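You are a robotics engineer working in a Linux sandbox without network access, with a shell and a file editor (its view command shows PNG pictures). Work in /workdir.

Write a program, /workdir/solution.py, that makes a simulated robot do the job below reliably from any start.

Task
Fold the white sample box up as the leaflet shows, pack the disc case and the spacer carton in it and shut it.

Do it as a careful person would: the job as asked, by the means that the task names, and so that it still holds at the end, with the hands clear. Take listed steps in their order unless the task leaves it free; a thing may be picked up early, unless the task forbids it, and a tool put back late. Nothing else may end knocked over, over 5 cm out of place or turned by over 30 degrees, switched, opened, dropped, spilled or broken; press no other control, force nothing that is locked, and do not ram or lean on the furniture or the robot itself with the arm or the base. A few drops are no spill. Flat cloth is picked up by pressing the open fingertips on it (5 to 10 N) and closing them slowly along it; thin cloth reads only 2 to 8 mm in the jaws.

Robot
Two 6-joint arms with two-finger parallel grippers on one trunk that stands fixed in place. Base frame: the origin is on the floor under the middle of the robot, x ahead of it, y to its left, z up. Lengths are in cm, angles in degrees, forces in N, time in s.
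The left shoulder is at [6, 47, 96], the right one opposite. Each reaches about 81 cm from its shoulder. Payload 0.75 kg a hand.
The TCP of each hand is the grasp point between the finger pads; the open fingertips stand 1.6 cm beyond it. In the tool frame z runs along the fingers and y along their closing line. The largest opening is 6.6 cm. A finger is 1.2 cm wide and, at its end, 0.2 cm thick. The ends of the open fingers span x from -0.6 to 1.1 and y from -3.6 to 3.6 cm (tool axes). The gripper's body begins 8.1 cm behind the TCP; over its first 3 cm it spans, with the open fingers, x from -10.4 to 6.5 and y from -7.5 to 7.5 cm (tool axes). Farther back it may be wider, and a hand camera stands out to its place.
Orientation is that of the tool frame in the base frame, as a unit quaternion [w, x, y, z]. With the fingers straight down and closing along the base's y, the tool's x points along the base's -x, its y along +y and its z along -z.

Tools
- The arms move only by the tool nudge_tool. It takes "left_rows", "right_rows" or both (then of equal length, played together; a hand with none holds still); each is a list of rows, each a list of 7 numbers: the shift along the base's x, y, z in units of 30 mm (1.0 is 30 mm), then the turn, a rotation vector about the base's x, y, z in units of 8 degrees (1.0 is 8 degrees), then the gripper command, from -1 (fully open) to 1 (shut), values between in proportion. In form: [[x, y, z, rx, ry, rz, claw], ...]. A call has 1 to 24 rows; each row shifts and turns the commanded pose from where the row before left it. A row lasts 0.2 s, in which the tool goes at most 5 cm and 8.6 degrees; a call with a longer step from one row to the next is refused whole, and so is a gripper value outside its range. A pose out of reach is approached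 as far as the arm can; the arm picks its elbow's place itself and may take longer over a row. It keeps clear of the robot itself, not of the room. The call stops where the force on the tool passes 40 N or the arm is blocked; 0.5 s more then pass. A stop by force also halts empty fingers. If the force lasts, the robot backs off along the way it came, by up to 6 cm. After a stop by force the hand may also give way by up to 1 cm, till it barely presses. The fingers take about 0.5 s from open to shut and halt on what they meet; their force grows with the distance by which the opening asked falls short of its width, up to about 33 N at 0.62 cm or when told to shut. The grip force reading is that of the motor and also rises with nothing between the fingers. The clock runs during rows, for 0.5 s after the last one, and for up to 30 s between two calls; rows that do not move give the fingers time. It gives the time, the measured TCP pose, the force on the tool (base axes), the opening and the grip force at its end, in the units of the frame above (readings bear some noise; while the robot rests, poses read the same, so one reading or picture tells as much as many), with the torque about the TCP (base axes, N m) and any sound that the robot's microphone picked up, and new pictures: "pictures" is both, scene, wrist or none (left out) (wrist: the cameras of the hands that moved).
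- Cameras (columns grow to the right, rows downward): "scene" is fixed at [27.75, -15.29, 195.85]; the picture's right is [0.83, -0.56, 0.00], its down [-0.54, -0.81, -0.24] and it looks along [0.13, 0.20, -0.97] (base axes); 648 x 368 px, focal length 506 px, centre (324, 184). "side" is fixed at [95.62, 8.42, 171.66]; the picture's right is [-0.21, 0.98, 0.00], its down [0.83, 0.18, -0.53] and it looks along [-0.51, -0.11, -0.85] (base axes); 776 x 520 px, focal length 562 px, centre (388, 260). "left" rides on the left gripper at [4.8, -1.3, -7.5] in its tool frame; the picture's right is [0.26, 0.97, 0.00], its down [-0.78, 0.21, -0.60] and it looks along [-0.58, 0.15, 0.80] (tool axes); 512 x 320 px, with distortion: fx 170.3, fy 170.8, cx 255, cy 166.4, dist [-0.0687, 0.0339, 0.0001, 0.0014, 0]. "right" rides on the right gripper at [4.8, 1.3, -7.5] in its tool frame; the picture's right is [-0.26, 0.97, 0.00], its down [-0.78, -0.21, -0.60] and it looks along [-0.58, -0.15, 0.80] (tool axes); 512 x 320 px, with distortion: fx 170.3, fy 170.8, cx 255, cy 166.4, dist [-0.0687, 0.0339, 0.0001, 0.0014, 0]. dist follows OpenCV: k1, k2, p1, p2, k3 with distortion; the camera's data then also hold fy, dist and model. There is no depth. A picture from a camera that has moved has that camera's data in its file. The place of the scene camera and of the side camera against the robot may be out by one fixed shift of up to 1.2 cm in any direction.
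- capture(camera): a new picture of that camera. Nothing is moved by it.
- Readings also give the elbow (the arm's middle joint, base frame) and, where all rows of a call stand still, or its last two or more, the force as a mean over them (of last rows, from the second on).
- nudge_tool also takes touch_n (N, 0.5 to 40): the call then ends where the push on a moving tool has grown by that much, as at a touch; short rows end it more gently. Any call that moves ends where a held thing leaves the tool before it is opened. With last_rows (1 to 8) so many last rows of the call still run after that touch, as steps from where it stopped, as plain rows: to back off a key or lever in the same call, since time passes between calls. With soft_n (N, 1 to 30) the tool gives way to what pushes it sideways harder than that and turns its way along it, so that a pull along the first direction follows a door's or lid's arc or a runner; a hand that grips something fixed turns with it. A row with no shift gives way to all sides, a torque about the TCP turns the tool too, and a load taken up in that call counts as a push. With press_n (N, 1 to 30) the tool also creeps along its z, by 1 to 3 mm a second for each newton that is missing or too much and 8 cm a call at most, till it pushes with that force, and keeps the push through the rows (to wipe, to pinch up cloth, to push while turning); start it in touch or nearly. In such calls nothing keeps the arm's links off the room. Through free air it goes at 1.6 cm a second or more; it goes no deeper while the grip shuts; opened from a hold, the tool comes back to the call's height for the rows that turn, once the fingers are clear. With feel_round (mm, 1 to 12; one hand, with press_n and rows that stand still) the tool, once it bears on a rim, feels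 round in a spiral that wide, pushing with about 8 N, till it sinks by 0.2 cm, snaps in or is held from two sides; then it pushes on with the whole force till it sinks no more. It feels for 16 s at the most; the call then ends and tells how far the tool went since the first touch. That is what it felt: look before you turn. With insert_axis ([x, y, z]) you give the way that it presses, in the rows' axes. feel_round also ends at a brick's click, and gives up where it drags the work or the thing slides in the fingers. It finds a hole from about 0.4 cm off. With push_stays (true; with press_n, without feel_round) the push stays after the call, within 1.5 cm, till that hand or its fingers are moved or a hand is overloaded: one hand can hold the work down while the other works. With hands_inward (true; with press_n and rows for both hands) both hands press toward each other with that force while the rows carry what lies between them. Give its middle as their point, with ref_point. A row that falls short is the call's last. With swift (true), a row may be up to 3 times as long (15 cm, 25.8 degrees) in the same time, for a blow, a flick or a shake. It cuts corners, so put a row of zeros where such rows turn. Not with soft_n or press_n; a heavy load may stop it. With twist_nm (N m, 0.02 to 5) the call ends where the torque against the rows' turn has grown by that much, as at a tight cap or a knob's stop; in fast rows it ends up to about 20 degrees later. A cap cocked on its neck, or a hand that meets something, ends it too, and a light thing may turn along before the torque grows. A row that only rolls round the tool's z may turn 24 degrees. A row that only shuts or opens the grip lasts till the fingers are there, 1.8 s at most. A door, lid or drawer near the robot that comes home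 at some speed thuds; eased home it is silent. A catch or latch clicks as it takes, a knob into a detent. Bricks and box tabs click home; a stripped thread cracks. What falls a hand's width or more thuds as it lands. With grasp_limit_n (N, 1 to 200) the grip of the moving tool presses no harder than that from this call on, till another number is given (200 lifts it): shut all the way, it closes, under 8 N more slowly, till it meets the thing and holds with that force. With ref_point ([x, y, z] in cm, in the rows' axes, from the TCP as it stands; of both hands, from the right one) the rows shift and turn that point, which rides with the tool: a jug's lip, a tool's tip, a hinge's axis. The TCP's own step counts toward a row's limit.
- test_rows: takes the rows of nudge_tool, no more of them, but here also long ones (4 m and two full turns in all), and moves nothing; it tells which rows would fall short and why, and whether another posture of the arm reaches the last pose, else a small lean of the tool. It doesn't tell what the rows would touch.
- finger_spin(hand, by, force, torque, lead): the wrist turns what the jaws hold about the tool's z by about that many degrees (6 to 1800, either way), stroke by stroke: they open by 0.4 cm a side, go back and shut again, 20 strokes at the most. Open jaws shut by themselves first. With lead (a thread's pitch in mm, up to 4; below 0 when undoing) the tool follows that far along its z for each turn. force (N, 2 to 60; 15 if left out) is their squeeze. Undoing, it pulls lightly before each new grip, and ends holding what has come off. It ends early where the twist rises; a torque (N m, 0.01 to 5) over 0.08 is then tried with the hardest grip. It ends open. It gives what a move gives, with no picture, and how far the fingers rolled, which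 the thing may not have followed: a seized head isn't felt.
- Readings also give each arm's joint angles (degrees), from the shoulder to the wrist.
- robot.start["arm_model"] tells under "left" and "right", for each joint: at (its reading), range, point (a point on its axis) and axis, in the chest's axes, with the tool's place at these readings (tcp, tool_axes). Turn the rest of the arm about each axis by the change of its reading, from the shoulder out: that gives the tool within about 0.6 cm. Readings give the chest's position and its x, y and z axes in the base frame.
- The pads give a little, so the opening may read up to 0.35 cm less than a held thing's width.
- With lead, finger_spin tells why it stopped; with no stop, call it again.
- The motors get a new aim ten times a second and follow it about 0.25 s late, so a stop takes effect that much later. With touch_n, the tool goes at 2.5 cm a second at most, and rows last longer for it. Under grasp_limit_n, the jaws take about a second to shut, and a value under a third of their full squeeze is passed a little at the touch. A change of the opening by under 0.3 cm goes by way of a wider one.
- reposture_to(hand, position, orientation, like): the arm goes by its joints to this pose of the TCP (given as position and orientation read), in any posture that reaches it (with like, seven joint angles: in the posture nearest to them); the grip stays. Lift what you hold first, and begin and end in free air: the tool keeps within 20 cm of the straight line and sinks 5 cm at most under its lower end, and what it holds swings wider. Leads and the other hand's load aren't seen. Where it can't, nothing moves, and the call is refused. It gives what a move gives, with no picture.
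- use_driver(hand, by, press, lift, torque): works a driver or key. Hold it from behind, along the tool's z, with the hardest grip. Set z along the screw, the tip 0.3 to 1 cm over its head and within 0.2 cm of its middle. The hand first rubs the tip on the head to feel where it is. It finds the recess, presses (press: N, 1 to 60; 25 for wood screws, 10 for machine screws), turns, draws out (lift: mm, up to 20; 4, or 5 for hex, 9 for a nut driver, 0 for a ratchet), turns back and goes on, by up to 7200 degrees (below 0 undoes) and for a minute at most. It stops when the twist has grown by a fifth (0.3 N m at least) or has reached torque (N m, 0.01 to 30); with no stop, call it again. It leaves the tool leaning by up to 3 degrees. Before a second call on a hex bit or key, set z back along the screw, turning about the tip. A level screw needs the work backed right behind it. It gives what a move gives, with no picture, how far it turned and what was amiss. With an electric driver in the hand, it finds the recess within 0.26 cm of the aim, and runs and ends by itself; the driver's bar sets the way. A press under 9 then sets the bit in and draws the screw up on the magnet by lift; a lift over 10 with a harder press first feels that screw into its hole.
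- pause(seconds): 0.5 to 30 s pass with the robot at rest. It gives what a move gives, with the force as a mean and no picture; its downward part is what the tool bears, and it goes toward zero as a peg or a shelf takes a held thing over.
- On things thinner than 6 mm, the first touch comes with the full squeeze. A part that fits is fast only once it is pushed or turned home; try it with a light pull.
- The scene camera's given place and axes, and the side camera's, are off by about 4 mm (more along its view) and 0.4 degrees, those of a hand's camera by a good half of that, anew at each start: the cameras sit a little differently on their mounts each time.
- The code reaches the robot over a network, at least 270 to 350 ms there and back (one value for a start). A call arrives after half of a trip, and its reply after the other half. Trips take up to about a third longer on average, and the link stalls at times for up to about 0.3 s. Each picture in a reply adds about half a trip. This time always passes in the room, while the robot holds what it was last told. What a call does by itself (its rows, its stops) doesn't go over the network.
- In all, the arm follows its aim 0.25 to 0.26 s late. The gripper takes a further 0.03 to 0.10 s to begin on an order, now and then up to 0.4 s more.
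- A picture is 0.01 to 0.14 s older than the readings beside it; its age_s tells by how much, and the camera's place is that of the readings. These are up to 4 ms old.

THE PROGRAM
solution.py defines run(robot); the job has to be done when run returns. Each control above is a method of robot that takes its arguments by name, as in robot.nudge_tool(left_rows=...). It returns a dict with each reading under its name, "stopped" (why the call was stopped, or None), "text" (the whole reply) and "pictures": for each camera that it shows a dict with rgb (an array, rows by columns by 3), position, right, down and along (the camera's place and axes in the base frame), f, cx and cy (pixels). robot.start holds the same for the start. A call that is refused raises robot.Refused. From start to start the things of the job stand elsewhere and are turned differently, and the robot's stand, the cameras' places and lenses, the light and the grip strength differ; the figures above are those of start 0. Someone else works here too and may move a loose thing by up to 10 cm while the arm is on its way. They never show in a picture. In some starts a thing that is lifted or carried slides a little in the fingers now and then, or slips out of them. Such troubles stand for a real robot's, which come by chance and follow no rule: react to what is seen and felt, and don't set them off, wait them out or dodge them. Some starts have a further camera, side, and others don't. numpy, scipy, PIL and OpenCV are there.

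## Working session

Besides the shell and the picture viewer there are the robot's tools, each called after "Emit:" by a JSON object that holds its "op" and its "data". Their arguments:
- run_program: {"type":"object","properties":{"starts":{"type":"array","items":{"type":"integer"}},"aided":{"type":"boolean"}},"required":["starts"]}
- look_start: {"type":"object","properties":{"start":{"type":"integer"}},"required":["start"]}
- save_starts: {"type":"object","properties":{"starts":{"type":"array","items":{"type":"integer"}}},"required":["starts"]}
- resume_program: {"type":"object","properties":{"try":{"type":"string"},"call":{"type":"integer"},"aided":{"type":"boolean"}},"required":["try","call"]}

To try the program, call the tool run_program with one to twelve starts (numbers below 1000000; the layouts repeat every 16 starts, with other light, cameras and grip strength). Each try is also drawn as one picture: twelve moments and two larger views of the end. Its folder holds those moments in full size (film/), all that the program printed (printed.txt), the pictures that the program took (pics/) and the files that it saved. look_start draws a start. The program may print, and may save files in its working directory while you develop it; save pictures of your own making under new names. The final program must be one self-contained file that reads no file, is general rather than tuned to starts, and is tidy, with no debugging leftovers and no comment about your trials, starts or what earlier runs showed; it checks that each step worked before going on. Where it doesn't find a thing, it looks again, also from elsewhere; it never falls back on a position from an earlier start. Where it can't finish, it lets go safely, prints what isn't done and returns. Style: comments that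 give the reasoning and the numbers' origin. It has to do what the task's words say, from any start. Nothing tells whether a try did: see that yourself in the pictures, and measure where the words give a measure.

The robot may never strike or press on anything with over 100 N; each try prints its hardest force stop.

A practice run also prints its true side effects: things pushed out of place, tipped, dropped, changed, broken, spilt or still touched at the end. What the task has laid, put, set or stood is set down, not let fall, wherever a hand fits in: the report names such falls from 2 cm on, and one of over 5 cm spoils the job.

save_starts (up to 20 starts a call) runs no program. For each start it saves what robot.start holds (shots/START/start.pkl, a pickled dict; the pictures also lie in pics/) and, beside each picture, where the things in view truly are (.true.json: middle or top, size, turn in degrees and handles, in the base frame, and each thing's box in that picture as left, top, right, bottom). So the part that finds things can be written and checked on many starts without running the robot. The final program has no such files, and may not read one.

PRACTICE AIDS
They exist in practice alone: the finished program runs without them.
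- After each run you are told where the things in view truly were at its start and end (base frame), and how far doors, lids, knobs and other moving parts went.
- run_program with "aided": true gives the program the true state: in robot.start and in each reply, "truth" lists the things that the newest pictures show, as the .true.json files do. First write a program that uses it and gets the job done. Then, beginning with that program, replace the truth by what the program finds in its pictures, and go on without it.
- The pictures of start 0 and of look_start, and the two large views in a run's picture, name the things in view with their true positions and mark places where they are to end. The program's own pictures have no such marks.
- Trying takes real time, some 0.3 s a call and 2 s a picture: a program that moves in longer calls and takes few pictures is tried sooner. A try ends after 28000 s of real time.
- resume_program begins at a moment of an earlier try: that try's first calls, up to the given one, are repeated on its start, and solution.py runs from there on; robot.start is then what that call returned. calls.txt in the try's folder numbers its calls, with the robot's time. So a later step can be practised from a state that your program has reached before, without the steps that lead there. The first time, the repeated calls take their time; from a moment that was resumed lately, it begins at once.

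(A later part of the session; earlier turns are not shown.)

```bash
cd /workdir; sed -n 1340,1720p /tmp/final.py
```

```text
        angles[ear] = 85
    roles["inner"] = [straddle_role("inner", angles)]
    on_floor = hold_role([(x, y, abs(y - 3.5)) for x in (-2, 0, 2) for y in (2.5, 4, 5.5)], 2.0, angles)
    roles["raise"] = [raise_role(angles), on_floor]
    roles["front"] = [front_role(angles), on_floor, latch_role(angles)]
    angles.update(front=90, top=90, inner=90)
    for flap in LID_FLAPS:
        roles[flap] = [straddle_role(flap, angles)]
        angles[flap] = 95
    swept = lid_sweep(angles, [lid_angles(total).values() for total in (40, 60, LID_UP)])
    roles["back"] = [lift_role(angles), hold_role([(x, y, abs(y + 2) / 3) for x in (-3, 0, 3) for y in (-4, -2, 0)], 2.0, angles, swept)]
    roles["back, packed"] = [roles["back"][0], hold_role([(x, -3, 0) for x in (-3, 0, 3)], 2.0, angles, swept, 2.2)]
    roles["lid"] = [shut_role(angles, False), steady_role(angles)]
    roles["lid, bent"] = [shut_role(angles, True), roles["lid"][1]]
    roles["view"] = [view_role()]
    return roles

# ---------------------------------------------------------------- finding the things

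def tints(view):
    """Maps of a picture, 1 where it is clearly so: wood, white board (wood: -1), blue, yellow."""
    smooth = cv2.GaussianBlur(view.rgb, (0, 0), 0.6)
    r, g, b = np.moveaxis(smooth / smooth[view.blue >= np.percentile(view.blue, 98)].mean(0), -1, 0)
    warm = (r - b) / (r + b + 0.2)      # the table's top has 0.25 to 0.35, a beige floor 0.12
    wood = ((warm - 0.13) / 0.07).clip(0, 1)
    return {"wood": wood, "white": (1 - wood) * ((b - 0.42) / 0.15).clip(0, 1) * (view.dark == 0) - wood,
            "blue": ((b - r) / (r + b + 0.4) / 0.1 - 0.35).clip(0, 1),
            "yellow": ((2 * g - r - b) / (r + g + b + 0.5) / 0.07 - 0.3).clip(0, 1)}


def places_round(middle, reach, step):
    steps = np.arange(-reach, reach + step / 2, step)
    return np.stack(np.meshgrid(middle[0] + steps, middle[1] + steps, TABLE), -1).reshape(-1, 3)


def matches(view, image, rim, ring, places, yaws, step):
    """Places on the table and yaws at which the points rim lie on the most of an image and the
    points ring on the least, best first, each with the difference of the two means."""
    points, weights = np.vstack([rim, ring]), np.r_[np.ones(len(rim)) / len(rim), -np.ones(len(ring)) / len(ring)]

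    def scores(places, yaws, order):
        grids = (view.pixels(places[:, None] + points @ rot(EZ, yaw).T) for yaw in yaws)
        return np.array([view.sample(image, uv, order) * view.shows(uv, 0) @ weights for uv in grids])

    coarse = scores(places, yaws, 0)
    while True:
        j, i = np.unravel_index(coarse.argmax(), coarse.shape)
        c, yaw = places[i], yaws[j]
        coarse[np.ix_(np.abs(wrap(yaws - yaw)) < 30, np.linalg.norm(places - c, axis=1) < 4 * step)] = -2
        for part in (2, 4, 8):
            near, turns = places_round(c, 3 * step / part, step / part), yaw + (yaws[1] - yaws[0]) / part * np.arange(-3, 4)
            fine = scores(near, turns, 1)
            j, i = np.unravel_index(fine.argmax(), fine.shape)
            c, yaw = near[i], turns[j]
        yield c, yaw, fine.max()


def border(half, spacing):
    """Points along a rectangle round the origin."""
    x, y = (np.linspace(-h, h, int(2 * h / spacing) + 2) for h in half[:2])
    return np.array([(a, b, 0) for a in x for b in y[[0, -1]]] + [(a, b, 0) for a in x[[0, -1]] for b in y[1:-1]])


class Item:
    """A block to be packed: its size, its colour, its spot on the box's floor, its axes and middle."""

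    def __init__(self, name, size, tint, spot):
        self.name, self.size, self.tint, self.spot = name, vec(*size), tint, vec(0, spot, CARD)
        self.R, self.c = np.eye(3), None

    def corners(self):
        return (np.mgrid[-1:2:2, -1:2:2, -1:2:2].reshape(3, -1).T * self.size / 2) @ self.R.T + self.c

    def yaw(self):
        return np.degrees(np.arctan2(self.R[1, 0], self.R[0, 0]))

    def ground(self):
        """Level axes along it, and the point under its middle."""
        return rot(EZ, self.yaw()), self.c - self.size[2] / 2 * EZ

    def attach(self, arm):
        p, R = arm.pose()
        self.in_hand, arm.held = (R.T @ self.R, (self.c - p) @ R), (self.corners() - p) @ R

    def follow(self, arm):
        p, R = arm.pose()
        self.R, self.c = R @ self.in_hand[0], p + R @ self.in_hand[1]

    def spot_in(self, view, places, step):
        """Finds it lying flat by the coloured rim of its top."""
        top = self.size[2] * EZ
        image = cv2.dilate(tints(view)[self.tint], np.ones((2, 2)))
        c, yaw, score = next(matches(view, image, border(self.size / 2 - 0.3, 1.2) + top, border(self.size / 2 + 1.8, 2) + top,
                                     places, np.arange(0, 180, 8), step))
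        if score > 0.33:
            self.R, self.c = rot(EZ, yaw), c + top / 2
        return score > 0.33

    def silhouette(self, eye):
        """Points along its outline as seen from eye, and the outline's direction at each."""
        side = (eye - self.c) @ self.R
        rows = []
        for k, i, j in ((0, 1, 2), (1, 2, 0), (2, 0, 1)):
            for a in (1, -1):
                for b in (1, -1):
                    if (a * side[i] > self.size[i] / 2) != (b * side[j] > self.size[j] / 2):
                        e = self.R.T * self.size[:, None] / 2
                        rows += [(self.c + a * e[i] + b * e[j] + s * e[k], self.R[:, k])
                                 for s in np.linspace(-0.85, 0.85, int(self.size[k] / 0.4))]
        return np.array(rows).transpose(1, 0, 2)

    def fit(self, view, spread):
        """Fits its outline to a close picture; spread is how far it may be off, in cm along and in
        radians about the base's axes. Returns the share of the outline that was found."""
        image, start, z = cv2.GaussianBlur(tints(view)[self.tint], (0, 0), 0.8), (self.R, self.c), np.zeros(6)
        for radius in (24, 18, 12, 8, 5, 3, 2.5):
            X, along = self.silhouette(view.p)
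            uv = view.pixels(X)
            normal = (view.pixels(X + 0.05 * along) - uv)[:, ::-1] * [1, -1]
            normal *= (np.sign(((uv - view.pixels(self.c)) * normal).sum(1)) / (np.linalg.norm(normal, axis=1) + 1e-9))[:, None]
            offsets = np.arange(-radius, radius + 0.1, 0.5)
            grid = uv[:, None] + normal[:, None] * offsets[:, None]
            clear = view.shows(grid, 5) & (view.sample(view.dark, grid + 4 * normal[:, None], 0) == 0)
            slope = -np.gradient(view.sample(image, grid), 0.5, axis=1) * clear
            miss, found = offsets[(slope * np.exp(-0.3 * (offsets / radius) ** 2)).argmax(1)], slope.max(1) > 0.1
            g = np.stack([((view.pixels(X + 0.01 * e) - uv) * normal).sum(1) / 0.01 for e in np.eye(3)], 1)
            A, step = np.hstack([g, cross(X - self.c, g)]) * spread, np.zeros(6)
            for _ in range(5):
                weight = 0.2 * found / (1 + ((miss - A @ step) / (radius / 3)) ** 2)
                step = np.linalg.solve(A.T @ (A * weight[:, None]) + np.eye(6), A.T @ (weight * miss) - z)
            z = z + step
            self.R, self.c = turn((z * spread)[3:]) @ start[0], start[1] + (z * spread)[:3]
        found &= np.abs(miss - A @ step) < 1.5
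        share = found.sum() / max(30, clear[:, len(offsets) // 2].sum())
        if share < 0.5:
            self.R, self.c = start
        return share


def make_items():
    """Side by side across the box, they leave room for the fingers, the wings and the tuck."""
    return [Item("disc case", (12.8, 5.4, 2.3), "blue", 3.5), Item("spacer carton", (11.5, 5.0, 2.2), "yellow", -3.0)]


class Finder(Planner):
    """Finds the table, the box, the leaflet and the items."""

    def __init__(self, robot):
        super().__init__(robot)
        self.items = make_items()
        self.loose = list(self.items)       # those that are not yet packed
        self.leaflet_score = 0

    def on_table(self, step, beyond):
        places = places_round((50, 5), 65, step)
        return places[self.table.distance(places) < beyond]

    def spot_table(self, view):
        """The top is what the wood spans. Where something light lies beyond an edge, a wall stands."""
        places, maps = places_round((50, 5), 75, 0.5), tints(view)
        uv = view.pixels(places)
        wood = ((view.sample(maps["wood"], uv) > 0.6) & view.shows(uv)).reshape(301, 301).astype(np.uint8)
        _, labels, stats, _ = cv2.connectedComponentsWithStats(cv2.morphologyEx(wood, cv2.MORPH_OPEN, np.ones((5, 5))))
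        seen = places[(labels.ravel() > 0) & (stats[labels.ravel(), 4] > 400), :2]      # patches of over 100 cm^2
        if len(seen) < 4000:
            return False
        corners = cv2.approxPolyDP(cv2.convexHull(seen.astype(np.float32)), 0.8, True)[:, 0]
        corners, planes = np.c_[corners, np.full(len(corners), TABLE)], []
        for i, (a, b) in enumerate(zip(corners, np.roll(corners, -1, 0))):
            out = unit(cross(b - a, EZ))
            if out[0] > -0.95 or a[0] > 23:     # else it only passes out of sight, under the platform
                planes.append((*out, out @ a))
            wall, uv = Solid([(*-out, -out @ a)]), view.pixels(np.linspace(a, b, 20) + 8 * out)
            if ((view.sample(maps["white"], uv) > 0.5) & view.shows(uv)).mean() > 0.5 and np.linalg.norm(b - a) > 20:
                if min(wall.distance(arm.shoulder) for arm in self.arms.values()) > 8:
                    self.solids["wall %d" % i] = wall
        self.table = Solid(planes)
        return True

    def spot_box(self, view, places, yaws):
        """Finds the box, folded as it is believed to be, by its white shape against the wood."""
        tracker = self.tracker
        (B, c), before = tracker.box(), (tracker.x, tracker.P)
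        eye = (view.p - c) @ B
        grid = np.mgrid[-24:25:2, -28:45:2, 0:1][..., 0].transpose(1, 2, 0).astype(float)
        shape = (first_hit(fold(tracker.angles()), eye, grid.reshape(-1, 3))[0] >= 0).reshape(grid.shape[:2])
        found = matches(view, tints(view)["white"], grid[shape & ~binary_erosion(shape)],
                        grid[binary_dilation(shape) & ~shape], places, yaws, 2)
        most, best = 0, before
        for _, (c, yaw, _) in zip(range(8), found):
            tracker.x, tracker.P = (a.copy() for a in before)
            tracker.put(rot(EZ, yaw), c)
            tracker.disturb(1.5, 4)
            tracker.update(view)
            share, count = tracker.share, tracker.count
            if share > 0.7 and count > 80 and share * count > most:
                most, best = share * count, (tracker.x, tracker.P)
            if share > 0.85 and count > 150:
                break
        tracker.x, tracker.P = best
        tracker.publish()
        return most > 0

    def spot_leaflet(self, view):
        """The leaflet is a sheet of 42 by 29.7 cm that leans back to a height of 26.5 cm. Its upper
        part may stand against a white wall, so only the wood round its lower part counts. Seen
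        whole, it scores 2."""
        def sheet(points):
            return np.array([(x, -9.65 + 0.45 * up, 0.89 * max(up, 0)) for x, up in points])

        across = np.linspace(-19, 19, 9)
        rim = sheet([(x, up) for x in across for up in (1.5, 12, 24)] + [(x, up) for x in (-20.5, -19.5, 19.5, 20.5) for up in (4, 9, 15)])
        ring = sheet([(x, -3) for x in across] + [(x, up) for x in (-22.5, -21.5, 21.5, 22.5) for up in (1, 5, 9)])
        places = self.on_table(2, 6)
        places = places[cdist(places, marks(self.tracker.placed())[0][::5]).min(1) > 9]
        c, yaw, score = next(matches(view, tints(view)["white"], rim, ring, places, np.arange(0, 360, 6), 2))
        if score > max(1.25, self.leaflet_score):
            self.leaflet_score = score
            self.solids["leaflet"] = Solid([(1, 0, 0, 20.4), (-1, 0, 0, 20.4), (0, 1, 0, 10), (0, -0.89, 0.45, 9.2), (0, 0, 1, 27)],
                                           c, rot(EZ, yaw))
        return self.leaflet_score > 1.4

    def spot_item(self, view, item):
        found = item.spot_in(view, self.on_table(1, 2), 1)
        if found:
            self.solids[item.name] = Solid.block(item.size, item.c, item.R)
        return found

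    def views(self):
        """Pictures of the table, for as long as something is looked for: from the fixed cameras,
        again with the arms out of their way, and from the hands' cameras."""
        fixed = [camera for camera in ("scene", "side") if camera in self.robot.start["pictures"]]
        yield from map(self.picture, fixed)
        if not any(len(arm.held) or arm.load.any() for arm in self.arms.values()):
            self.park(*HANDS)
            yield from map(self.picture, fixed)
            for hand, arm in self.arms.items():
                for x, y in ((22, 10), (30, 40), (42, 20)):
                    self.travel(hand, arm.shoulder + vec(x, -y * np.sign(arm.shoulder[1]), 9), DOWN, OPEN)
                    yield self.picture(hand)
                    yield self.picture("scene")
                self.park(hand)

    def seek(self, name, spot):
        if not any(map(spot, self.views())):
            raise Failed("the %s is not to be seen" % name)

    def seek_item(self, item):
        self.seek(item.name, lambda view: self.spot_item(view, item))

    def locate(self, hand, item):
        """Fits an item that lies flat to a picture from a hand's camera."""
        view, before = self.picture(hand), item.c
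        spread = np.r_[1, 1, 0.3, np.radians((1, 1, 4))]
        share = item.fit(view, spread)
        if share < 0.6:     # it lies too far off for that, or is seen so slantwise that part of its rim has no colour
            if not item.spot_in(view, places_round(before, 14, 1), 1) or item.fit(view, spread) < 0.35:
                item.c = before
                raise Stopped("the %s is not where it was" % item.name)
        self.solids[item.name] = Solid.block(item.size, item.c, item.R)
        if np.linalg.norm(item.c - before) > 3:
            raise Stopped("the %s has moved" % item.name)

    def spot_box_nearby(self, view):
        yaws = np.degrees(self.tracker.x[3]) + np.arange(-48, 49, 6)
        return self.spot_box(view, places_round(self.tracker.box()[1], 14, 2), yaws)

    def watch(self, hand):
        """A look at the box with a hand's camera. If that fits badly, the scene camera tells
        whether the box is still where it was."""
        view = self.look(hand)
        share, (B, c) = self.tracker.share, self.tracker.box()
        if share < 0.7:
            scene = self.look("scene")
            share = max(share, self.tracker.share)
            if self.tracker.share < 0.75 and not self.spot_box_nearby(scene) and share < 0.55:
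                raise Stopped("the box is not where it was")
            if np.linalg.norm(self.tracker.box()[1] - c) + 15 * np.linalg.norm(rotvec(B.T @ self.tracker.box()[0])) > 2.5:
                raise Stopped("the box has moved")
        return view

    def cover(self, view, white):
        """The white board, less the wood, within the outline of the modelled box. Beside one mark
        lie about 15 px of it for each 2 cm that the outline is off."""
        mask = np.zeros(white.shape, np.uint8)
        for name, (R, t) in self.tracker.placed().items():
            cv2.fillPoly(mask, [np.rint(view.pixels(PANELS[name][3] @ R[:, :2].T + t)).astype(np.int32)], 1)
        return white[mask > 0].sum() / 15

    def see(self, camera, hinges, states):
        """Tells in which of several states, given as angles, some hinges are. If none fits, the
        box may have been dragged; it is then sought in each of them."""
        view, cases = self.picture(camera), [{hinge: (angle, 4) for hinge, angle in zip(hinges, state)} for state in states]
        white = tints(view)["white"]

        def decide():
            self.tracker.disturb(0.5, 1.5)
            self.tracker.best_case(view, cases, lambda: 0 if camera in HANDS else self.cover(view, white))
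            return self.tracker.share

        if decide() < 0.68 and camera not in HANDS and all(arm.pose()[0][2] > TABLE + 25 for arm in self.arms.values()):
            for case in cases:
                for hinge, guess in case.items():
                    self.tracker.expect(hinge, *guess)
                if self.spot_box_nearby(view):
                    break
            decide()

    def see_from_afar(self, hinges, states):
        for hands in ((), HANDS):       # once for the hands to get away, and once with a free view
            self.park(*hands)
            self.see("scene", hinges, states)

    def calibrate(self, hand, count=5):
        """Looks at the blank in postures that differ widely, which tells the joints' zero errors."""
        arm, rng = self.arms[hand], self.tracker.rng
        poses = [(rng.uniform((-9, -16, 6), (9, 22, 10)), rot(EZ, rng.uniform(-180, 180)) @ DOWN @ rot(EY, rng.uniform(5, 35)))
                 for _ in range(1500)]
        role = Role([(0, pose, [(*pose, OPEN)]) for pose in poses], {})
        seen = [arm.q * [1, 1, 1, 0, 1, 0]]
        for _ in range(count):
            index = self.options(hand, role, self.tracker.box(), 1.5, ())[0]
            if not len(index):
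                break
            B, c = self.tracker.box()
            q = arm.ik(role.p[index, 0] @ B.T + c, B @ role.R[index, 0])[0]
            pick = cdist(q * [3, 3, 3, 1, 1, 0.5], np.array(seen) * [3, 3, 3, 1, 1, 0.5]).min(1).argmax() if len(seen) > 1 else 0
            seen.append(q[pick])
            self.travel(hand, *self.world(*role.settings[index[pick]])[:2], OPEN)
            with suppress(Stopped):
                self.watch(hand)
        self.park(hand)

    def survey(self):
        """Until the leaflet is found, the hands stay above its height."""
        self.solids["leaflet"] = Solid([(0, 0, 1, TABLE + 27)])
        self.park(*HANDS)
        self.seek("table", self.spot_table)
        self.seek("box", lambda view: self.spot_box(view, self.on_table(2, 8), np.arange(0, 360, 6)))
        if not any(map(self.spot_leaflet, self.views())) and not self.leaflet_score:
            raise Failed("the leaflet is not to be seen")
        for item in self.items:
            self.seek_item(item)
        for hand in HANDS:
            self.calibrate(hand)
        # The scene camera's place against the arms is known now, and with it that of all it shows.
        view = self.look("scene")
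        self.leaflet_score -= 0.15
        self.spot_table(view)
        self.spot_leaflet(view)
        for item in self.items:
            self.spot_item(view, item)

# ---------------------------------------------------------------- folding

PRESS = 24.0     # a planted fingertip holds about half of this sideways
NIPS = (26, 15), (28, 15), (24, 12), (28, 12)       # press and grip (N) that are tried in turn on a flat flap
# Angles of the front wall's three hinges after it has been rolled: sprung back, stuck between the sides, and home.
SPRUNG, WEDGED, LOCKED = (52, 30, 88), (88, 30, 88), (90, 90, 90)
EASE = (None, None, 1.02), (), (), (None, None, 1.35), ()      # the jaws ease off the rolled front wall, 0.9 cm thick


def peak_for(rest):
    """A crease springs back to five eighths of the angle that it was bent to, less 4 degrees. Its
    friction also keeps it at any angle up to 15 degrees short of that."""
    return (rest + 4) / 0.625


class Folder(Finder):
    """The steps that fold the blank."""

    def __init__(self, robot):
        super().__init__(robot)
        self.roles = make_roles()
        self.todo = [*SIDES, *EARS, "inner", "raise", "front", *LID_FLAPS, "back", "lid"]      # as on the leaflet
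        self.set = {}       # the angles to which flaps have sprung back

    def choose(self, step):
        """Hands and settings for a step. If none will do, the box is moved to where some will."""
        for _ in range(4):
            plan = self.plan(self.roles[step]) or not self.handles() and self.plan(self.roles[step], least=-0.7)
```

```bash
cd /workdir; sed -n 1720,2075p /tmp/final.py
```

```text
            plan = self.plan(self.roles[step]) or not self.handles() and self.plan(self.roles[step], least=-0.7)
            if plan:
                self.park(*(hand for hand in HANDS if hand not in dict(plan)))
                return plan
            if not self.relocate(step):
                break
        raise Failed("no hand reaches the %s" % step)

    def handles(self):
        return [flap for flap in SIDES + LID_FLAPS if self.tracker.angles()[flap] > 45]

    def find_place(self, steps, pinch, free):
        """The nearest place to which the box can be drawn, clear of the points free, and where most
        of the next steps can be done: the boxes on the way there, the hand and the settings of its pinch."""
        B, c = self.tracker.box()
        outline = marks(fold(self.tracker.angles()))[0][::3]
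        footing = np.array([(x, y, 0) for x in (-4, 4) for y in (0, 12)])

        def room(box):
            points = outline @ box[0].T + box[1]
            return min(self.clearance(points, 0) - 2, cdist(points[:, :2], free[:, :2]).min(initial=99) - 4,
                       -self.table.distance(footing @ box[0].T + box[1]).max())

        moves = [(x, y, yaw) for x in range(-24, 25, 2) for y in range(-30, 31, 2) for yaw in range(-63, 64, 7)]
        least, best, most = min(0, room((B, c)) - 0.01), None, 0
        for x, y, yaw in sorted(moves, key=lambda m: np.hypot(np.hypot(m[0], m[1]), 0.3 * m[2])):
            end = rot(EZ, yaw) @ B, c + vec(x, y, 0)
            if not (26 < end[1][0] < 56 and abs(end[1][1]) < 25) or room(end) < 0:
                continue
            if not all(self.plan(self.roles[step], end, 1.0) for step in steps[most::-1]):
                continue
            way = [(rot(EZ, s * yaw) @ B, c + s * vec(x, y, 0)) for s in np.linspace(0, 1, 8)]
            if min(map(room, way)) < least:
                continue
            pinches = []
            for hand in HANDS:
                costs = np.full((len(way), len(pinch.cost)), np.inf)
                for row, box in zip(costs, way):
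                    index, cost, _ = self.options(hand, pinch, box, 0, ())
                    row[index] = cost
                pinches.append((costs.max(0).min(), hand, costs.max(0).argmin()))
            cost, hand, index = min(pinches)
            if cost < np.inf:
                best, most = (way, hand, pinch.settings[index]), most + 1
                while most < len(steps) and self.plan(self.roles[steps[most]], end, 1.0):
                    most += 1
                if most == len(steps):
                    break
        return best

    def relocate(self, first=None, free=np.zeros((0, 3))):
        """Draws the box over the table by one of its upright flaps, if there is a better place for it."""
        steps = [step for step in dict.fromkeys([first, *self.todo]) if step in self.roles]
        place = self.handles() and self.find_place(steps, pinch_role(self.handles(), self.tracker.angles()), free)
        if not place:
            return False
        way, hand, settings = place
        self.park(HANDS[hand == "left"])
        p, R = self.pinch(hand, settings)
        self.move(hand, *((c + B @ (p + 0.1 * EZ), B @ R) for B, c in way), step=1)
        self.settle(hand, within=0.3)
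        self.tracker.put(*way[-1])
        self.unpinch(hand, settings)
        self.measure(hand, {settings[0]: (self.tracker.angles()[settings[0]], 3)}, 1.5)
        return True

    def pinch(self, hand, settings):
        angles = self.tracker.angles()
        self.approach(hand, *pinch_pose(settings, angles, 5), 3.5)
        self.go(hand, pinch_pose(settings, angles), (None, None, 0), (), (), (), grasp_limit_n=25)
        if not 0.05 < self.arms[hand].gap < 0.6:
            raise Stopped("the fingers missed the %s" % settings[0])
        return pinch_pose(settings, angles)

    def unpinch(self, hand, settings):
        """Leaves a flap as far folded as it will stay; its friction keeps it where it is left."""
        flap, angles = settings[0], self.tracker.angles()
        if self.set.get(flap, 0) > 75:
            angles[flap] = 89 if flap in SIDES else self.set[flap]
            self.go(hand, (*pinch_pose(settings, angles), None, 0 * EZ), (), step=0.3)
            self.tracker.expect(flap, angles[flap], 2)
        self.go(hand, (*pinch_pose(settings, angles), 3.5), (), pinch_pose(settings, angles, 5))

    def approach(self, hand, p, R, opening):
        """Takes a hand to a pose in free air by the box, and corrects it by its own camera."""
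        if np.linalg.norm(self.local(hand)[0] - p) > 3 or np.trace(self.local(hand)[1].T @ R) < 2.8:
            self.travel(hand, *self.world(p, R)[:2], opening)
        self.go(hand, (p, R, opening))
        self.sight(hand, p, R)

    def sight(self, hand, p, R):
        for _ in range(3):
            self.settle(hand, *self.world(p, R)[:2])
            self.watch(hand)
            if np.linalg.norm(self.local(hand)[0] - p) < 0.35:
                break

    def measure(self, hand, guesses, slid=0.5):
        """Finds the box again, and the angles of hinges given as name: (guess, spread)."""
        self.tracker.disturb(slid, 3 * slid)
        for hinge, (guess, spread) in guesses.items():
            self.tracker.expect(hinge, guess, spread)
        if slid > 0.6:
            self.look("scene")
        self.look(hand, guesses)

    def bent(self, flap):
        angles = self.tracker.angles()
        return angles[flap] + (angles["top"] if flap == "inner" else 0)

    def plant(self, hand, p, R, force):
        """Sets the fingertips down lightly, and only then presses: near its shoulder an arm is so
        stiff that 3 mm make 15 N. Returns how much higher than expected they have come to stand."""
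        self.go(hand, (p, R), (None, None, None, -7 * EZ), step=0.4)
        higher = np.clip(self.local(hand)[0][2] - p[2], -0.6, 0.6)
        self.go(hand, (p + higher * EZ, R, None, -force * EZ), ())
        return higher

    def level(self, hand, flap, pose, tilt):
        """Rolls the pressed hand until the outer fingertip only just bears on the table. The
        torque about the TCP tells how the load is shared. Returns the tilt that was found."""
        arm, axis = self.arms[hand], self.tracker.box()[0] @ cross(PANELS[flap][2], EZ)
        below = False       # whether the outer tip has been felt to bear
        for _ in range(14):
            outer = 0.5 + axis @ arm.torque / (PRESS * arm.gap)
            below |= outer > 0.3
            if below and outer < 0.3 or tilt < -7:
                break
            tilt += (0.5 if outer > 0.75 else 0.25) if below else -0.7
            self.go(hand, pose(tilt), ())
        return tilt

    def stroke(self, hand, flap, settings, press, grip):
        """Plants one fingertip inside the hinge, nips the flap's edge with the other one and rolls
        the hand over the planted tip."""
        arm, (depth, _, inset), angle = self.arms[hand], edge_of(flap), self.bent(flap)
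        flat, overhang, higher = angle < 6, depth * np.cos(np.radians(angle)), 0.0
        if not flat:    # the farther inside, the faster the flap rises; for the inner wall both hinges now bend
            inset = np.clip(OPEN - 0.65 - overhang, inset + 0.85 * (flap == "inner"), 2.2)
        span = inset + overhang
        tilt, wide = np.interp(angle, (6, 6.1, 10, 18), (-3, -0.5, 0, 3)), min(OPEN, span + 0.6 + angle / 30)

        def pose(tilt, gap=wide, lift=0.0):
            return straddle(flap, settings, inset, tilt, gap, lift + higher)[:2]

        self.approach(hand, *pose(tilt, wide, 1.5 + depth * np.sin(np.radians(angle))), wide)
        self.sight(hand, *pose(tilt, wide, 0.8))
        higher = self.plant(hand, *pose(tilt), PRESS if flat else 22)
        # The hand has to move in step with the jaws, or they drag the planted tip.
        if flat:
            tilt = self.level(hand, flap, pose, tilt)
            self.go(hand, (*pose(tilt, span), span - 1.5), (), (), (), (), grasp_limit_n=5)
            peak, tilt = self.pry(hand, PANELS[flap][2], pose, tilt, span, press, grip)
        else:
            self.go(hand, *((*pose(tilt, gap), gap) for gap in np.arange(span - 0.7, wide - 0.3, 0.4)[::-1]), (),
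                    grasp_limit_n=7)
            tilt = self.roll_up(hand, PANELS[flap][2], pose, tilt)
            peak = tilt + np.degrees(np.arccos(np.clip((arm.gap - inset * np.cos(np.radians(tilt))) / depth, 0, 1))) - 8
        # The flap is let go while the box is still held down, lest its spring push the box away.
        arm.opening, arm.twist = arm.gap, np.zeros(3)
        self.go(hand, (*pose(tilt, arm.gap), None, -9 * EZ), (*pose(tilt, OPEN), OPEN), (None, None, None, 0 * EZ), pose(tilt, OPEN, 1), step=0.4)
        self.go(hand, pose(0, OPEN, 5.5))
        rest = max(angle, 0.625 * peak - 9 * (1 + 0.5 * (flap == "inner")))
        self.measure(hand, {flap: (rest, 8 if flat else 12)}, 1.0 if peak > 90 else 0.4)

    def pry(self, hand, out, pose, tilt, span, press, grip):
        """On a flat flap only friction carries the edge and holds the planted tip. It is scarcest at
        14 to 17 degrees, where the crease begins to yield, so there the hand presses as hard as the
        force stop allows, leans against the edge, and keeps its soft wrist from twisting under the
        one-sided load. What little set a slipped stroke leaves lets the next one get the fingertip
        under the edge. Returns the angle to which the flap has come, and the hand's tilt."""
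        arm, B = self.arms[hand], self.tracker.box()[0]
        gap, peak, force, yaw = min(span, arm.gap + 0.1), 0, PRESS, 0
        if gap > span - 0.7:
            self.go(hand, pose(tilt + 1, gap))
            for end in np.r_[tilt + np.r_[2.5, 6:20:2], 24, 32, 40]:
                force = np.clip(force + 0.6 * ((press if end < 20 else 22) - arm.force[2]), 18, 34)
                yaw += 0.3 * arm.torque[2]
                arm.twist = B @ (force * gap / 2 * cross(out, EZ) + yaw * EZ)
                self.go(hand, *((*pose(t, gap * (1 - 0.05 * (t / 33) ** 2)), None, -force * EZ - 3 * out)
                                for t in np.linspace(tilt, end, 4)[1:]), grasp_limit_n=grip)
                tilt = end
                if self.reply[hand + "_grip_force"] < 3:
                    break
                peak = 1.2 * tilt
        return peak, tilt

    def roll_up(self, hand, out, pose, tilt, press=22, grip=10, top=40):
        """The edge of a flap that stands ajar slides up the finger once it meets it steeply enough.
        So the jaws shut on as long as they can, and the hand rolls on whenever they stall, up to
        the tilt top. It leans against the edge, so that the table's friction carries what the
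        planted tip cannot; under a harder grip that tip would slip all the same."""
        arm, force = self.arms[hand], press
        self.go(hand, (*pose(tilt, arm.gap), None, -force * EZ - 5 * out))
        while tilt < top - 2:
            gap = arm.gap
            force = np.clip(force + 0.6 * (press - arm.force[2]), 12, 30)
            load = -force * EZ - 5 * out * (gap > 3)
            arm.twist = self.tracker.box()[0] @ (force * gap / 2 * cross(out, EZ))
            if gap < arm.opening + 0.25 and gap > 1.8:
                end = max(1.2, gap - 1.2)
                self.go(hand, *((*pose(tilt, g + 0.3), g, load) for g in ((gap + end) / 2, end)), (), (), grasp_limit_n=grip)
            else:
                tilts = np.linspace(tilt, top if gap < 1.8 else min(top, tilt + 9), 12 if gap < 1.8 else 5)[1:]
                self.go(hand, *((*pose(t, gap), max(1.2, gap - 0.9), load) for t in tilts), grasp_limit_n=grip)
                tilt = tilts[-1]
        return tilt

    def overbend(self, hand, flap, settings, peak, seconds=8):
        """Plants one fingertip as far inside the hinge as the jaws allow, and with the other one
        presses the standing flap down toward it. The lever is two thirds of that inset, which
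        keeps the hand's tilt under 42 degrees."""
        depth, angle, (_, hinge, out, _) = edge_of(flap)[0], self.bent(flap), PANELS[flap]
        double = flap == "inner"        # its two hinges act like one between them, above the board
        shift, rise, higher = 0.35 * double, 0.35 * double, 0.0
        M, t = fold(self.tracker.angles())[flap]
        overhang = (M @ (hinge + depth * out - CARD / 2 * EZ) + t - hinge) @ out
        inset = min(5.0 if double else 5.6, OPEN - 0.55 - overhang - shift)       # the outer finger passes the edge by 0.55 cm
        lever, inward = 0.67 * inset - CARD / 2 - rise, -out
        if inset < depth - 0.3:         # the flap's edge would meet the planted finger
            peak = min(peak, 157)

        def pose(tilt, gap, lift=0.0):
            return straddle(flap, settings, inset + shift, tilt, gap, lift + higher)

        self.approach(hand, *pose(3, OPEN, 6.2))
        self.go(hand, pose(3, OPEN, 0.7))
        higher = self.plant(hand, *pose(3, OPEN)[:2], 18)
        way = []
        for theta in np.radians(np.arange(peak, angle, -6)[::-1]):
            side = CARD / 2 + rise
            x, z = inset + lever * np.cos(theta) + side * np.sin(theta), rise + lever * np.sin(theta) - side * np.cos(theta) - CARD / 2
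            help_ = 2 * np.sin(theta) * np.clip((np.degrees(theta) - angle) / 40, 0, 1)
            way.append((*pose(np.degrees(np.arctan2(z, x)), np.hypot(x, z)), help_ * inward - 18 * EZ))
        self.go(hand, *way, (), step=1, grasp_limit_n=200)
        self.call("pause", seconds=seconds)
        self.go(hand, *((*point[:3], -10 * EZ) for point in way[::-2]), (None, None, None, 0 * EZ), step=1)
        self.go(hand, pose(20, 6.2, 1), pose(3, OPEN, 3), pose(3, OPEN, 6.2), (pose(3, OPEN, 6.5)[0] + 3 * inward,))
        # A side that is laid right over swings its ears outward, as they meet the blank.
        ears = {ear: (np.interp(peak, (140, 165), (0, -35)), 10) for ear in EARS if PANELS[ear][0] == flap}
        self.measure(hand, {flap: (max(angle, 0.625 * peak - 9 * (1 + double)), 6), **ears}, 1.0)

    def crease(self, flap, goal, within=4):
        """Bends a flap that lies flat until it stays at the angle goal."""
        extra = 0
        for attempt in range(20):
            angle = self.set[flap] = self.bent(flap)
            if angle > goal - within:
                return
            if self.clearance(marks(self.tracker.placed())[0], 0) < 0:      # the strokes have made it creep up to something
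                self.relocate(flap)
            (hand, settings), = self.choose(flap)
            try:
                if angle < 50:
                    self.stroke(hand, flap, settings, *NIPS[attempt % len(NIPS)])
                else:
                    self.overbend(hand, flap, settings, min(178, peak_for(goal) + 8 + 12 * (flap == "inner") + extra))
                    extra += min(4, goal - self.bent(flap))
            except Stopped:
                self.withdraw(hand, OPEN)
                self.go(hand, straddle(flap, settings, 1, 0, OPEN, 6.2))
                self.measure(hand, {flap: (angle + 10, 15)}, 1.5)
            if self.bent(flap) < angle + 2:     # the fingertip holds at some places and postures, and not at others
                role = self.roles[flap][0]
                role.cost += [0.6 * (along == settings[0]) + 0.2 * (flip == settings[2]) for along, _, flip in role.settings]
        raise Failed("the %s would not stay folded" % flap)

    def hold(self, hand, p, R, gap):
        """Presses the blank to the table with both fingertips."""
        self.approach(hand, p + HOVER * EZ, R, gap)
        self.go(hand, (p + 0.7 * EZ,))
        self.go(hand, (p,), (None, None, None, -14 * EZ), step=0.4)

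    def let_go(self, hand):
        self.go(hand, (None, None, None, 0 * EZ), (self.local(hand)[0] + HOVER * EZ,))

    def push(self, hand, poses, limit=6.0):
        """Follows poses against a resistance. The arm gives way by up to a centimetre for 3 N, so
        the force that it is missing is added as it goes, up to limit."""
        arm = self.arms[hand]
        for pose in poses:
            J = arm.fk(arm.q)[2][:3]
            miss = (arm.target()[0] - arm.pose()[0]) * [1, 1, 0]
            load = arm.load + 0.7 * np.linalg.solve(J / STIFFNESS @ J.T, miss)
            self.move(hand, (*self.world(*pose)[:3], load * min(1, limit / (np.linalg.norm(load) + 1e-9))), step=1)

    def fold_ear(self, ear):
        """One hand pinches the side and presses it down while the other one pushes the ear round.
        An ear short of 80 degrees blocks its wall; a front ear past 90 is in the inner wall's way."""
        (hand, R), (holder, settings) = self.choose(ear)
        goal = 89 if "front" in ear else 91
        side, peak = PANELS[ear][0], peak_for(goal) + 6
        held = HELD if "front" in self.todo else 90     # the locked front wall keeps the sides upright
        if self.in_way(hand, holder, pinch_pose(settings, self.tracker.angles())):
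            self.park(hand)
        self.pinch(holder, settings)
        self.go(holder, pinch_pose(settings, {side: held}), (None, None, None, -12 * EZ), step=0.3)
        self.tracker.expect(side, held, 3)
        for _ in range(3):
            angle = self.tracker.angles()[ear]
            angle = -62 if angle < 20 else angle - 25
            self.approach(hand, *ear_pose(ear, R, held, angle, 3.5))
            self.go(hand, *(ear_pose(ear, R, held, a) for a in np.arange(angle, 135, 12)))
            self.push(hand, [ear_pose(ear, R, held, peak)] * 3, 3)
            self.go(hand, *((*ear_pose(ear, R, held, a), 0 * EZ) for a in np.arange(peak, 62, -15)), ear_pose(ear, R, held, 65, 4))
            self.measure(hand, {ear: (goal, 7), side: (held, 3)}, 0.2)
            if self.tracker.angles()[ear] > goal - 7:
                break
            peak = min(165, peak + goal - self.tracker.angles()[ear])
        else:
            raise Failed("the %s would not stay folded" % ear)
        self.unpinch(holder, settings)

    def in_way(self, hand, holder, spot):
        arm = self.arms[holder]
        q = arm.ik(*self.world(*spot)[:2])[0] - arm.error
        return between(self.arms[hand].balls(self.arms[hand].q), arm.balls(q)) < 9

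    def brace(self, step):
        """Chooses both hands for a step and has the second one hold the floor down."""
        (hand, settings), (holder, spot), *rest = self.choose(step)
        if not self.arms[holder].load.any() or np.linalg.norm(self.local(holder)[0] - spot[0]) > 1 or np.trace(self.local(holder)[1].T @ spot[1]) < 2.9:
            for each in HANDS:
                if self.arms[each].load.any():
                    self.let_go(each)
            if self.in_way(hand, holder, spot):
                self.park(hand)
            self.hold(holder, *spot)
        return hand, settings, *rest

    def overlook(self):
        """Takes a hand to where its camera has the whole box in view."""
        (hand, pose), = self.choose("view")
        self.travel(hand, *self.world(*pose)[:2], OPEN)
        return hand

    def check(self, least):
        """Has flaps folded anew that have been knocked back to less than these angles."""
        self.measure(self.overlook(), {flap: (self.tracker.angles()[flap], 4) for flap in least}, 0.3)
        low = [flap for flap, angle in least.items() if self.tracker.angles()[flap] < angle]
        if low:
            self.redo(low, "the %s has been knocked back" % low[0])

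    def raise_front(self):
        """Lifts the front wall by the inner wall, so that it stays ajar and a fingertip gets under it."""
        self.check(dict.fromkeys(EARS[2:], 78))
        hand, settings = self.brace("raise")
        angle = self.tracker.angles()["front"]
        self.approach(hand, *front_pinch(settings, angle, 4.5)[:2], 4)
        self.go(hand, (*front_pinch(settings, angle)[:2], 4), (None, None, 0), (), (), (), grasp_limit_n=20)
        self.go(hand, *(front_pinch(settings, a) for a in np.linspace(angle, 42, 8)), step=0.5)
        self.call("pause", seconds=4)
        self.go(hand, *(front_pinch(settings, a) for a in (34, 26, 18)), (None, None, 4), (), (*front_pinch(settings, 18, 4.5)[:2], OPEN))
        self.measure(hand, {"front": (20, 5), "inner": (self.tracker.angles()["inner"] - 5, 5)}, 0.2)

    def see_front(self):
```

```bash
cd /workdir; cat src/j_pack.py
```

```text
# ---------------------------------------------------------------- packing

# Grips, as the hand's lean, its distance from the item's middle and its roll. Only the upright ones fit
# between the box's walls; the others reach up to 9 cm farther.
UPRIGHT = [(lean, 0, 0) for lean in (0, 10, -10, 18, -18, 25, -25, 30)]
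EASY, PACKING = grasp_role(UPRIGHT[:-1], {}), grasp_role(UPRIGHT, {})
FETCHING = grasp_role([(lean, off, roll) for lean in (0, 14, -14, 26, -26, 38, -38, -46) for off in (0, 2, 3.8)
                       for roll in (0, -10, 10) if abs(lean) > 20 or not off], {})
# States of back wall and lid before the lid is swung over: flat, sunk, raised, and bent at the wrong hinge.
LID_AJAR = [(0, 0), (12, 1), (LID_LOW, 1), (3, 23), (16, 26)]
# And after that: sprung back, leaning on a finger, standing on its tuck, and shut.
LID_OVER = [(40, 25), (52, 50), (74, 50), (80, 64), (89, 91)]


class Packer(Folder):
    """The steps that fill the box and shut it."""

    def __init__(self, robot):
        super().__init__(robot)
        self.todo[-1:-1] = [item.name for item in self.items]
        self.stowed = set()
        self.carried = None
        self.swung = False      # whether the lid has been swung over

    def raise_back(self):
        """Lifts the lid by a wing, so that it stays ajar and a finger gets under its end later."""
        if self.tracker.angles()["back"] > 18:      # it had risen before something stopped the step
            return
        if self.lid_rise() < 8:
            self.check(dict.fromkeys(EARS[:2], 81))
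        hand, settings = self.brace("back" if self.loose else "back, packed")
        start = self.lid_rise()
        self.approach(hand, *lid_pinch(settings, start, 5), 3.5)
        self.go(hand, lid_pinch(settings, start), (None, None, 0), (), (), (), grasp_limit_n=14)
        self.note("pinched", hand, 0)
        if not 0.05 < self.arms[hand].gap < 0.6:
            raise Stopped("the fingers missed the %s" % settings[0])
        for totals in np.split(np.linspace(start, LID_UP, 18), 3):
            self.go(hand, *(lid_pinch(settings, total) for total in totals), step=1)
            self.note("lid", hand, totals[-1])
        self.call("pause", seconds=3)
        self.go(hand, *(lid_pinch(settings, total) for total in np.linspace(LID_UP, 38, 8)), (None, None, 3), (), lid_pinch(settings, 38, 5), step=1.5)
        self.let_go(HANDS[hand == "left"])
        self.see_lid()
        angles = self.tracker.angles()
        if angles["back"] < 12 < angles["lid"]:     # the lid has bent instead: an ear that leans outward blocks the wall
            self.check(dict.fromkeys(EARS[:2], 87))
        if self.lid_rise() < 14:
            raise Stopped("the back wall has not stayed up")

    def lid_rise(self):
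        """The angle under which the lid's end is seen from the foot of the back wall."""
        M, t = fold(self.tracker.angles())["lid"]
        _, y, z = M @ PANELS["tuck"][1] + t - PANELS["back"][1]
        return max(0.0, np.degrees(np.arctan2(z, y)))

    def see_lid(self):
        """The scene camera tells well how far the lid has turned in all, and a hand's camera how
        its two hinges share that."""
        states = LID_AJAR + LID_OVER * self.swung
        self.see_from_afar(LID, states)
        misses = np.abs(np.sum(states, 1) - self.lid_turn())
        self.see(self.overlook(), LID, [state for state, miss in zip(states, misses) if miss < misses.min() + 42])

    def lid_turn(self):
        return sum(self.tracker.angles()[hinge] for hinge in LID)

    def grasps(self, item, hand, role, ground=None, least=0.0):
        """For each grip with which this hand reaches the item, the cost and the settings."""
        (B, c), found = self.tracker.box(), {}
        walls = standing(self.tracker.angles()) @ B.T + c
        for index, cost, balls in zip(*self.options(hand, role, ground or item.ground(), least, [item.name])):
            if (cdist(balls[-1], walls).min(1, initial=99) > RADII).all():
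                found.setdefault(role.settings[index][0], (cost, role.settings[index]))
        return found

    def rim(self, item, ground):
        return border(item.size / 2, 2) @ ground[0].T + ground[1]

    def fits(self, item, ground, beside_box=True):
        """Whether an item can lie there, on the table and with room for the fingers."""
        rim, placed = self.rim(item, ground), self.tracker.placed()
        blank = np.vstack([marks(placed)[0][::3], *(R @ vec(*PANELS[name][3].mean(0), 0) + t for name, (R, t) in placed.items())])
        return (self.table.distance(rim).max() < -1 and self.clearance(rim + EZ, 0, [item.name]) > 2
                and (not beside_box or cdist(rim[:, :2], blank[:, :2]).min() > 2.8))

    def aside(self, item, ground):
        """How far an item would lie from the blank if that lay where both hands reach it best."""
        lid = np.sign(self.tracker.box()[0][1, 1])
        return Solid.block((28, 56, 50), vec(42, 7 * lid, TABLE)).distance(self.rim(item, ground)).min()

    def find_stowage(self, item):
        """Hand, settings there and here, and the place that is most out of the way."""
        options = {hand: self.grasps(item, hand, FETCHING) for hand in HANDS}
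        hands, far = [hand for hand in HANDS if options[hand]], 8 if "front" in self.todo else 0
        grounds = [(rot(EZ, yaw), c) for c in self.on_table(2, -3) for yaw in range(0, 180, 15)
                   if any(np.linalg.norm(c - self.arms[hand].shoulder) < 72 for hand in hands)]
        for ground in sorted(grounds, key=lambda g: 0.05 * np.linalg.norm(g[1] - item.c) - min(far, self.aside(item, g))):
            for hand in hands:
                if self.grasps(item, hand, EASY, ground, 1.0) and self.fits(item, ground):
                    there = self.grasps(item, hand, FETCHING, ground, 0.5)
                    grips = sorted(there.keys() & options[hand].keys(), key=lambda g: there[g][0] + options[hand][g][0])
                    if grips:
                        return hand, options[hand][grips[0]][1], there[grips[0]][1], ground
        return None

    def find_rake(self, item, beside_box=True):
        """The hand, its way and the end of the shortest pull after which the item can be gripped."""
        B, c = item.ground()
        for pull in (4, 7, 10, 13):
            for out in (EY, -EY, EX, -EX):
                end = B, c - pull * B @ out
                if self.fits(item, end, beside_box) and any(self.grasps(item, hand, FETCHING, end, 1.0) for hand in HANDS):
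                    plan = self.plan([rake_role(item.size, out)], (B, c), ignore=[item.name])
                    if plan:
                        return *plan[0], end
        return None

    def clear(self, items):
        """Moves one of these items to where it is out of the way and easy to pick, or at least
        rakes it to where it can be gripped, or draws the box away to make room for that."""
        for item in items:
            stowage = self.find_stowage(item)
            if stowage:
                hand, here, there, ground = stowage
                self.pick(hand, item, here)
                self.place(hand, item, there, lambda: ground, 4)
                return self.stowed.add(item.name)
        for item in items:
            rake = self.find_rake(item)
            if rake:
                return self.rake(item, *rake[:2])
        rake = self.find_rake(items[0], False)
        if not (rake and self.relocate(free=self.rim(items[0], rake[2]))):
            raise Failed("no hand reaches the %s" % items[0].name)

    def reach(self, hand, item, p, R, opening):
        """Takes a hand to a pose given in the item's frame, and corrects it by its own camera."""
        def pose():
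            B, c = item.ground()
            return B @ p + c, B @ R

        if np.linalg.norm(self.arms[hand].pose()[0] - pose()[0]) > 3:
            self.park(HANDS[hand == "left"])
            self.travel(hand, *pose(), opening)
        self.settle(hand, *pose())
        self.locate(hand, item)

    def rake(self, item, hand, settings):
        p, R, out = settings
        self.reach(hand, item, p + 3 * EZ, R, OPEN)      # shut fingers would hide it from the camera
        B, c = item.ground()
        p, out = B @ p + c, B @ out
        self.move(hand, (None, None, 0), (), ())
        self.settle(hand, p + EZ, B @ R)
        self.move(hand, (p,), (None, None, None, -8 * EZ), (p - 4.5 * out, None, None, -8 * EZ - 2 * out),
                  (None, None, None, 0 * EZ), (p - 4.2 * out + 4 * EZ,), step=0.5)
        self.park(hand)
        self.seek_item(item)

    def pick(self, hand, item, settings):
        arm = self.arms[hand]

        def pose(lift):
            (B, c), (p, R) = item.ground(), grasp_pose(settings, lift)
            return B @ p + c, B @ R

        for lift in (4, 2.3):
            self.reach(hand, item, *grasp_pose(settings, lift), OPEN)
        self.settle(hand, *pose(2.3))
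        self.move(hand, pose(0), step=0.7)
        self.note("down", hand, 0)
        self.move(hand, (None, None, item.size[1] - 1), (), (), (), (), grasp_limit_n=25)
        self.note("gripped", hand, 0)
        if abs(arm.gap - item.size[1]) > 0.5:
            raise Stopped("the fingers missed the %s" % item.name)
        item.attach(arm)
        origin = item.ground()
        self.carried = hand, item, settings, lambda: origin, 4      # how to put it back
        self.solids.pop(item.name, None)
        self.move(hand, pose(3), step=1)

    def place(self, hand, item, settings, ground, height):
        """Sets a held item down from that height. ground tells the axes and the point on which
        it is to lie; the item may have slid in the fingers, so it is looked at first."""
        arm = self.arms[hand]

        def pose(lift, off=0):
            (B, c), (p, R) = ground(), grasp_pose(settings, lift)
            return B @ p + c - off, B @ R

        self.travel(hand, *pose(height))
        for _ in range(2):
            self.settle(hand, *pose(height))
            view = self.watch(hand)
        item.follow(arm)
        share = item.fit(view, np.r_[0.6, 0.6, 0.4, np.radians((5, 5, 5))])
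        self.note("in hand %.2f" % share, hand, 0)
        off = (item.c - arm.pose()[0] + pose(0)[0] - ground()[1]) * [1, 1, 0]
        item.attach(arm)
        self.settle(hand, *pose(height, off))
        self.move(hand, pose(0.7, off), step=1)
        arm.held, self.carried = np.zeros((0, 3)), None
        self.move(hand, pose(0, off), (None, None, None, -5 * EZ), step=0.3)
        self.note("set", hand, 0)
        self.move(hand, (None, None, item.size[1] + 0.8, 0 * EZ), (), (), pose(3, off), pose(height + 0.5, off), step=1.2)
        item.R, item.c = ground()[0], ground()[1] + item.size[2] / 2 * EZ
        self.locate(hand, item)

    def pack(self, item):
        for _ in range(10):
            options = {hand: self.grasps(item, hand, PACKING) for hand in HANDS}
            if any(options.values()):
                break
            self.clear([item] + [other for other in self.loose if other is not item and other.name not in self.stowed])
        else:
            raise Failed("no hand reaches the %s" % item.name)
        hand = min(HANDS, key=lambda h: min(options[h].values(), default=(np.inf,))[0])
        self.roles[item.name] = [grasp_role(options[hand], self.tracker.angles(), item.spot, 6.3, [hand])]
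        (hand, settings), = self.choose(item.name)
        self.pick(hand, item, options[hand][settings[0]][1])
        self.place(hand, item, settings, lambda: (self.tracker.box()[0], self.world(item.spot)[0]), 6.3)
        if np.linalg.norm(item.ground()[1] - self.world(item.spot)[0]) > 1.5:
            raise Stopped("the %s lies amiss" % item.name)
        self.loose.remove(item)
        del self.solids[item.name]

    def shut(self):
        """One hand steadies the box while the other one swings the lid over. The first hand then
        guides the tuck in behind the front wall."""
        if self.is_shut():
            return
        if self.lid_rise() < 12:
            self.redo(["back"], "the back wall has sunk")
        bent = self.tracker.angles()["lid"] > 18
        hand, settings = self.brace("lid, bent" if bent else "lid")
        helper = HANDS[hand == "left"]
        self.swing(hand, settings, bent)
        self.tuck_in(hand, settings, helper)
        self.let_go(helper)
        self.let_go(hand)
        self.see_lid()
        if not self.is_shut():
            raise Stopped("the lid has not stayed shut")

    def swing(self, hand, settings, bent):
        """If the lid's hinge passes 55 degrees before the back wall stands, the wings run into the ears."""
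        arm, total = self.arms[hand], np.clip(self.lid_rise() - 3, 10, 76)
        self.approach(hand, *lid_push(settings, total, 2, 8 * (total < 60)))
        self.go(hand, lid_push(settings, total, 2))
        self.swung = True
        if bent:
            self.go(hand, *(lid_push(settings, t) for t in np.arange(total, 80, 3)), *(lid_touch(settings, 52, 46, a) for a in (12, 2)), step=1.2)
            self.note("low", hand, 52)
            self.push(hand, [lid_touch(settings, back, 46, 2) for back in (62, 72, 82, 90, 90)], 5)
            legs = [[(*lid_touch(settings, 90, 48, 5), 0 * EZ)], [lid_push(settings, 143)]]
        else:
            legs = [[lid_push(settings, t) for t in totals] for totals in (np.arange(total, 129, 3), (132, 136), (140, 143))]
        for leg in legs:
            self.go(hand, *leg, step=1.2)
            self.note("over", hand, 143)
            if np.linalg.norm(arm.pose()[0] - arm.target()[0]) > 1.5:
                raise Stopped("the lid has jammed")

    def tuck_in(self, hand, settings, helper):
        """The tuck's end passes the top of the front wall when the lid has turned by 165 degrees.
        Until then the helping hand keeps it pushed in. If the lid still comes to stand on it,
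        2 cm too high, that is tried again before the lid can spring back."""
        arm, spot, (B, c) = self.arms[hand], self.arms[helper].target(), self.tracker.box()
        x, R = ((spot[0] - c) @ B)[0], B.T @ spot[1]

        def tucking(y, z=7.2):
            return vec(x, y - 0.48 * abs(R[1, 0]), z), R, 0.0

        self.go(helper, (None, None, None, 0 * EZ), tucking(-9), tucking(-11.5), step=1)
        self.go(hand, *(lid_push(settings, t) for t in (148, 153, 158, 162)), step=0.6)
        for farther in (0, 0.3, 0.6):
            self.note("hover", hand, 162)
            self.go(helper, tucking(-9.8), step=0.5)
            self.settle(helper, within=0.2)
            self.push(helper, [tucking(y + farther) for y in (-8.6, -8, -7.5, -7.5)], 5)
            self.go(hand, lid_push(settings, 165), step=0.3)
            self.push(helper, [tucking(farther - 7.7, 6.6)], 5)
            self.go(hand, lid_push(settings, 171.5 + 3 * farther), step=0.3)
            self.note("in", hand, 171.5)
            self.go(helper, (*tucking(-11.5, 6.8), 0 * EZ), step=1)
            self.go(hand, lid_push(settings, 180), (None, None, None, -10 * EZ), (), step=0.4)
            self.note("pressed", hand, 0)
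            if arm.pose()[0][2] < arm.target()[0][2] + 1:
                break
            self.go(hand, (None, None, None, 0 * EZ), lid_push(settings, 159), lid_push(settings, 162), step=0.6)

    def is_shut(self):
        """The lid is seen to lie level, and the spacer's colour does not show under it."""
        if self.lid_turn() < 170:
            return False
        self.park(*HANDS)
        return not self.items[-1].spot_in(self.picture("scene"), places_round(self.tracker.box()[1], 20, 1), 1)
```

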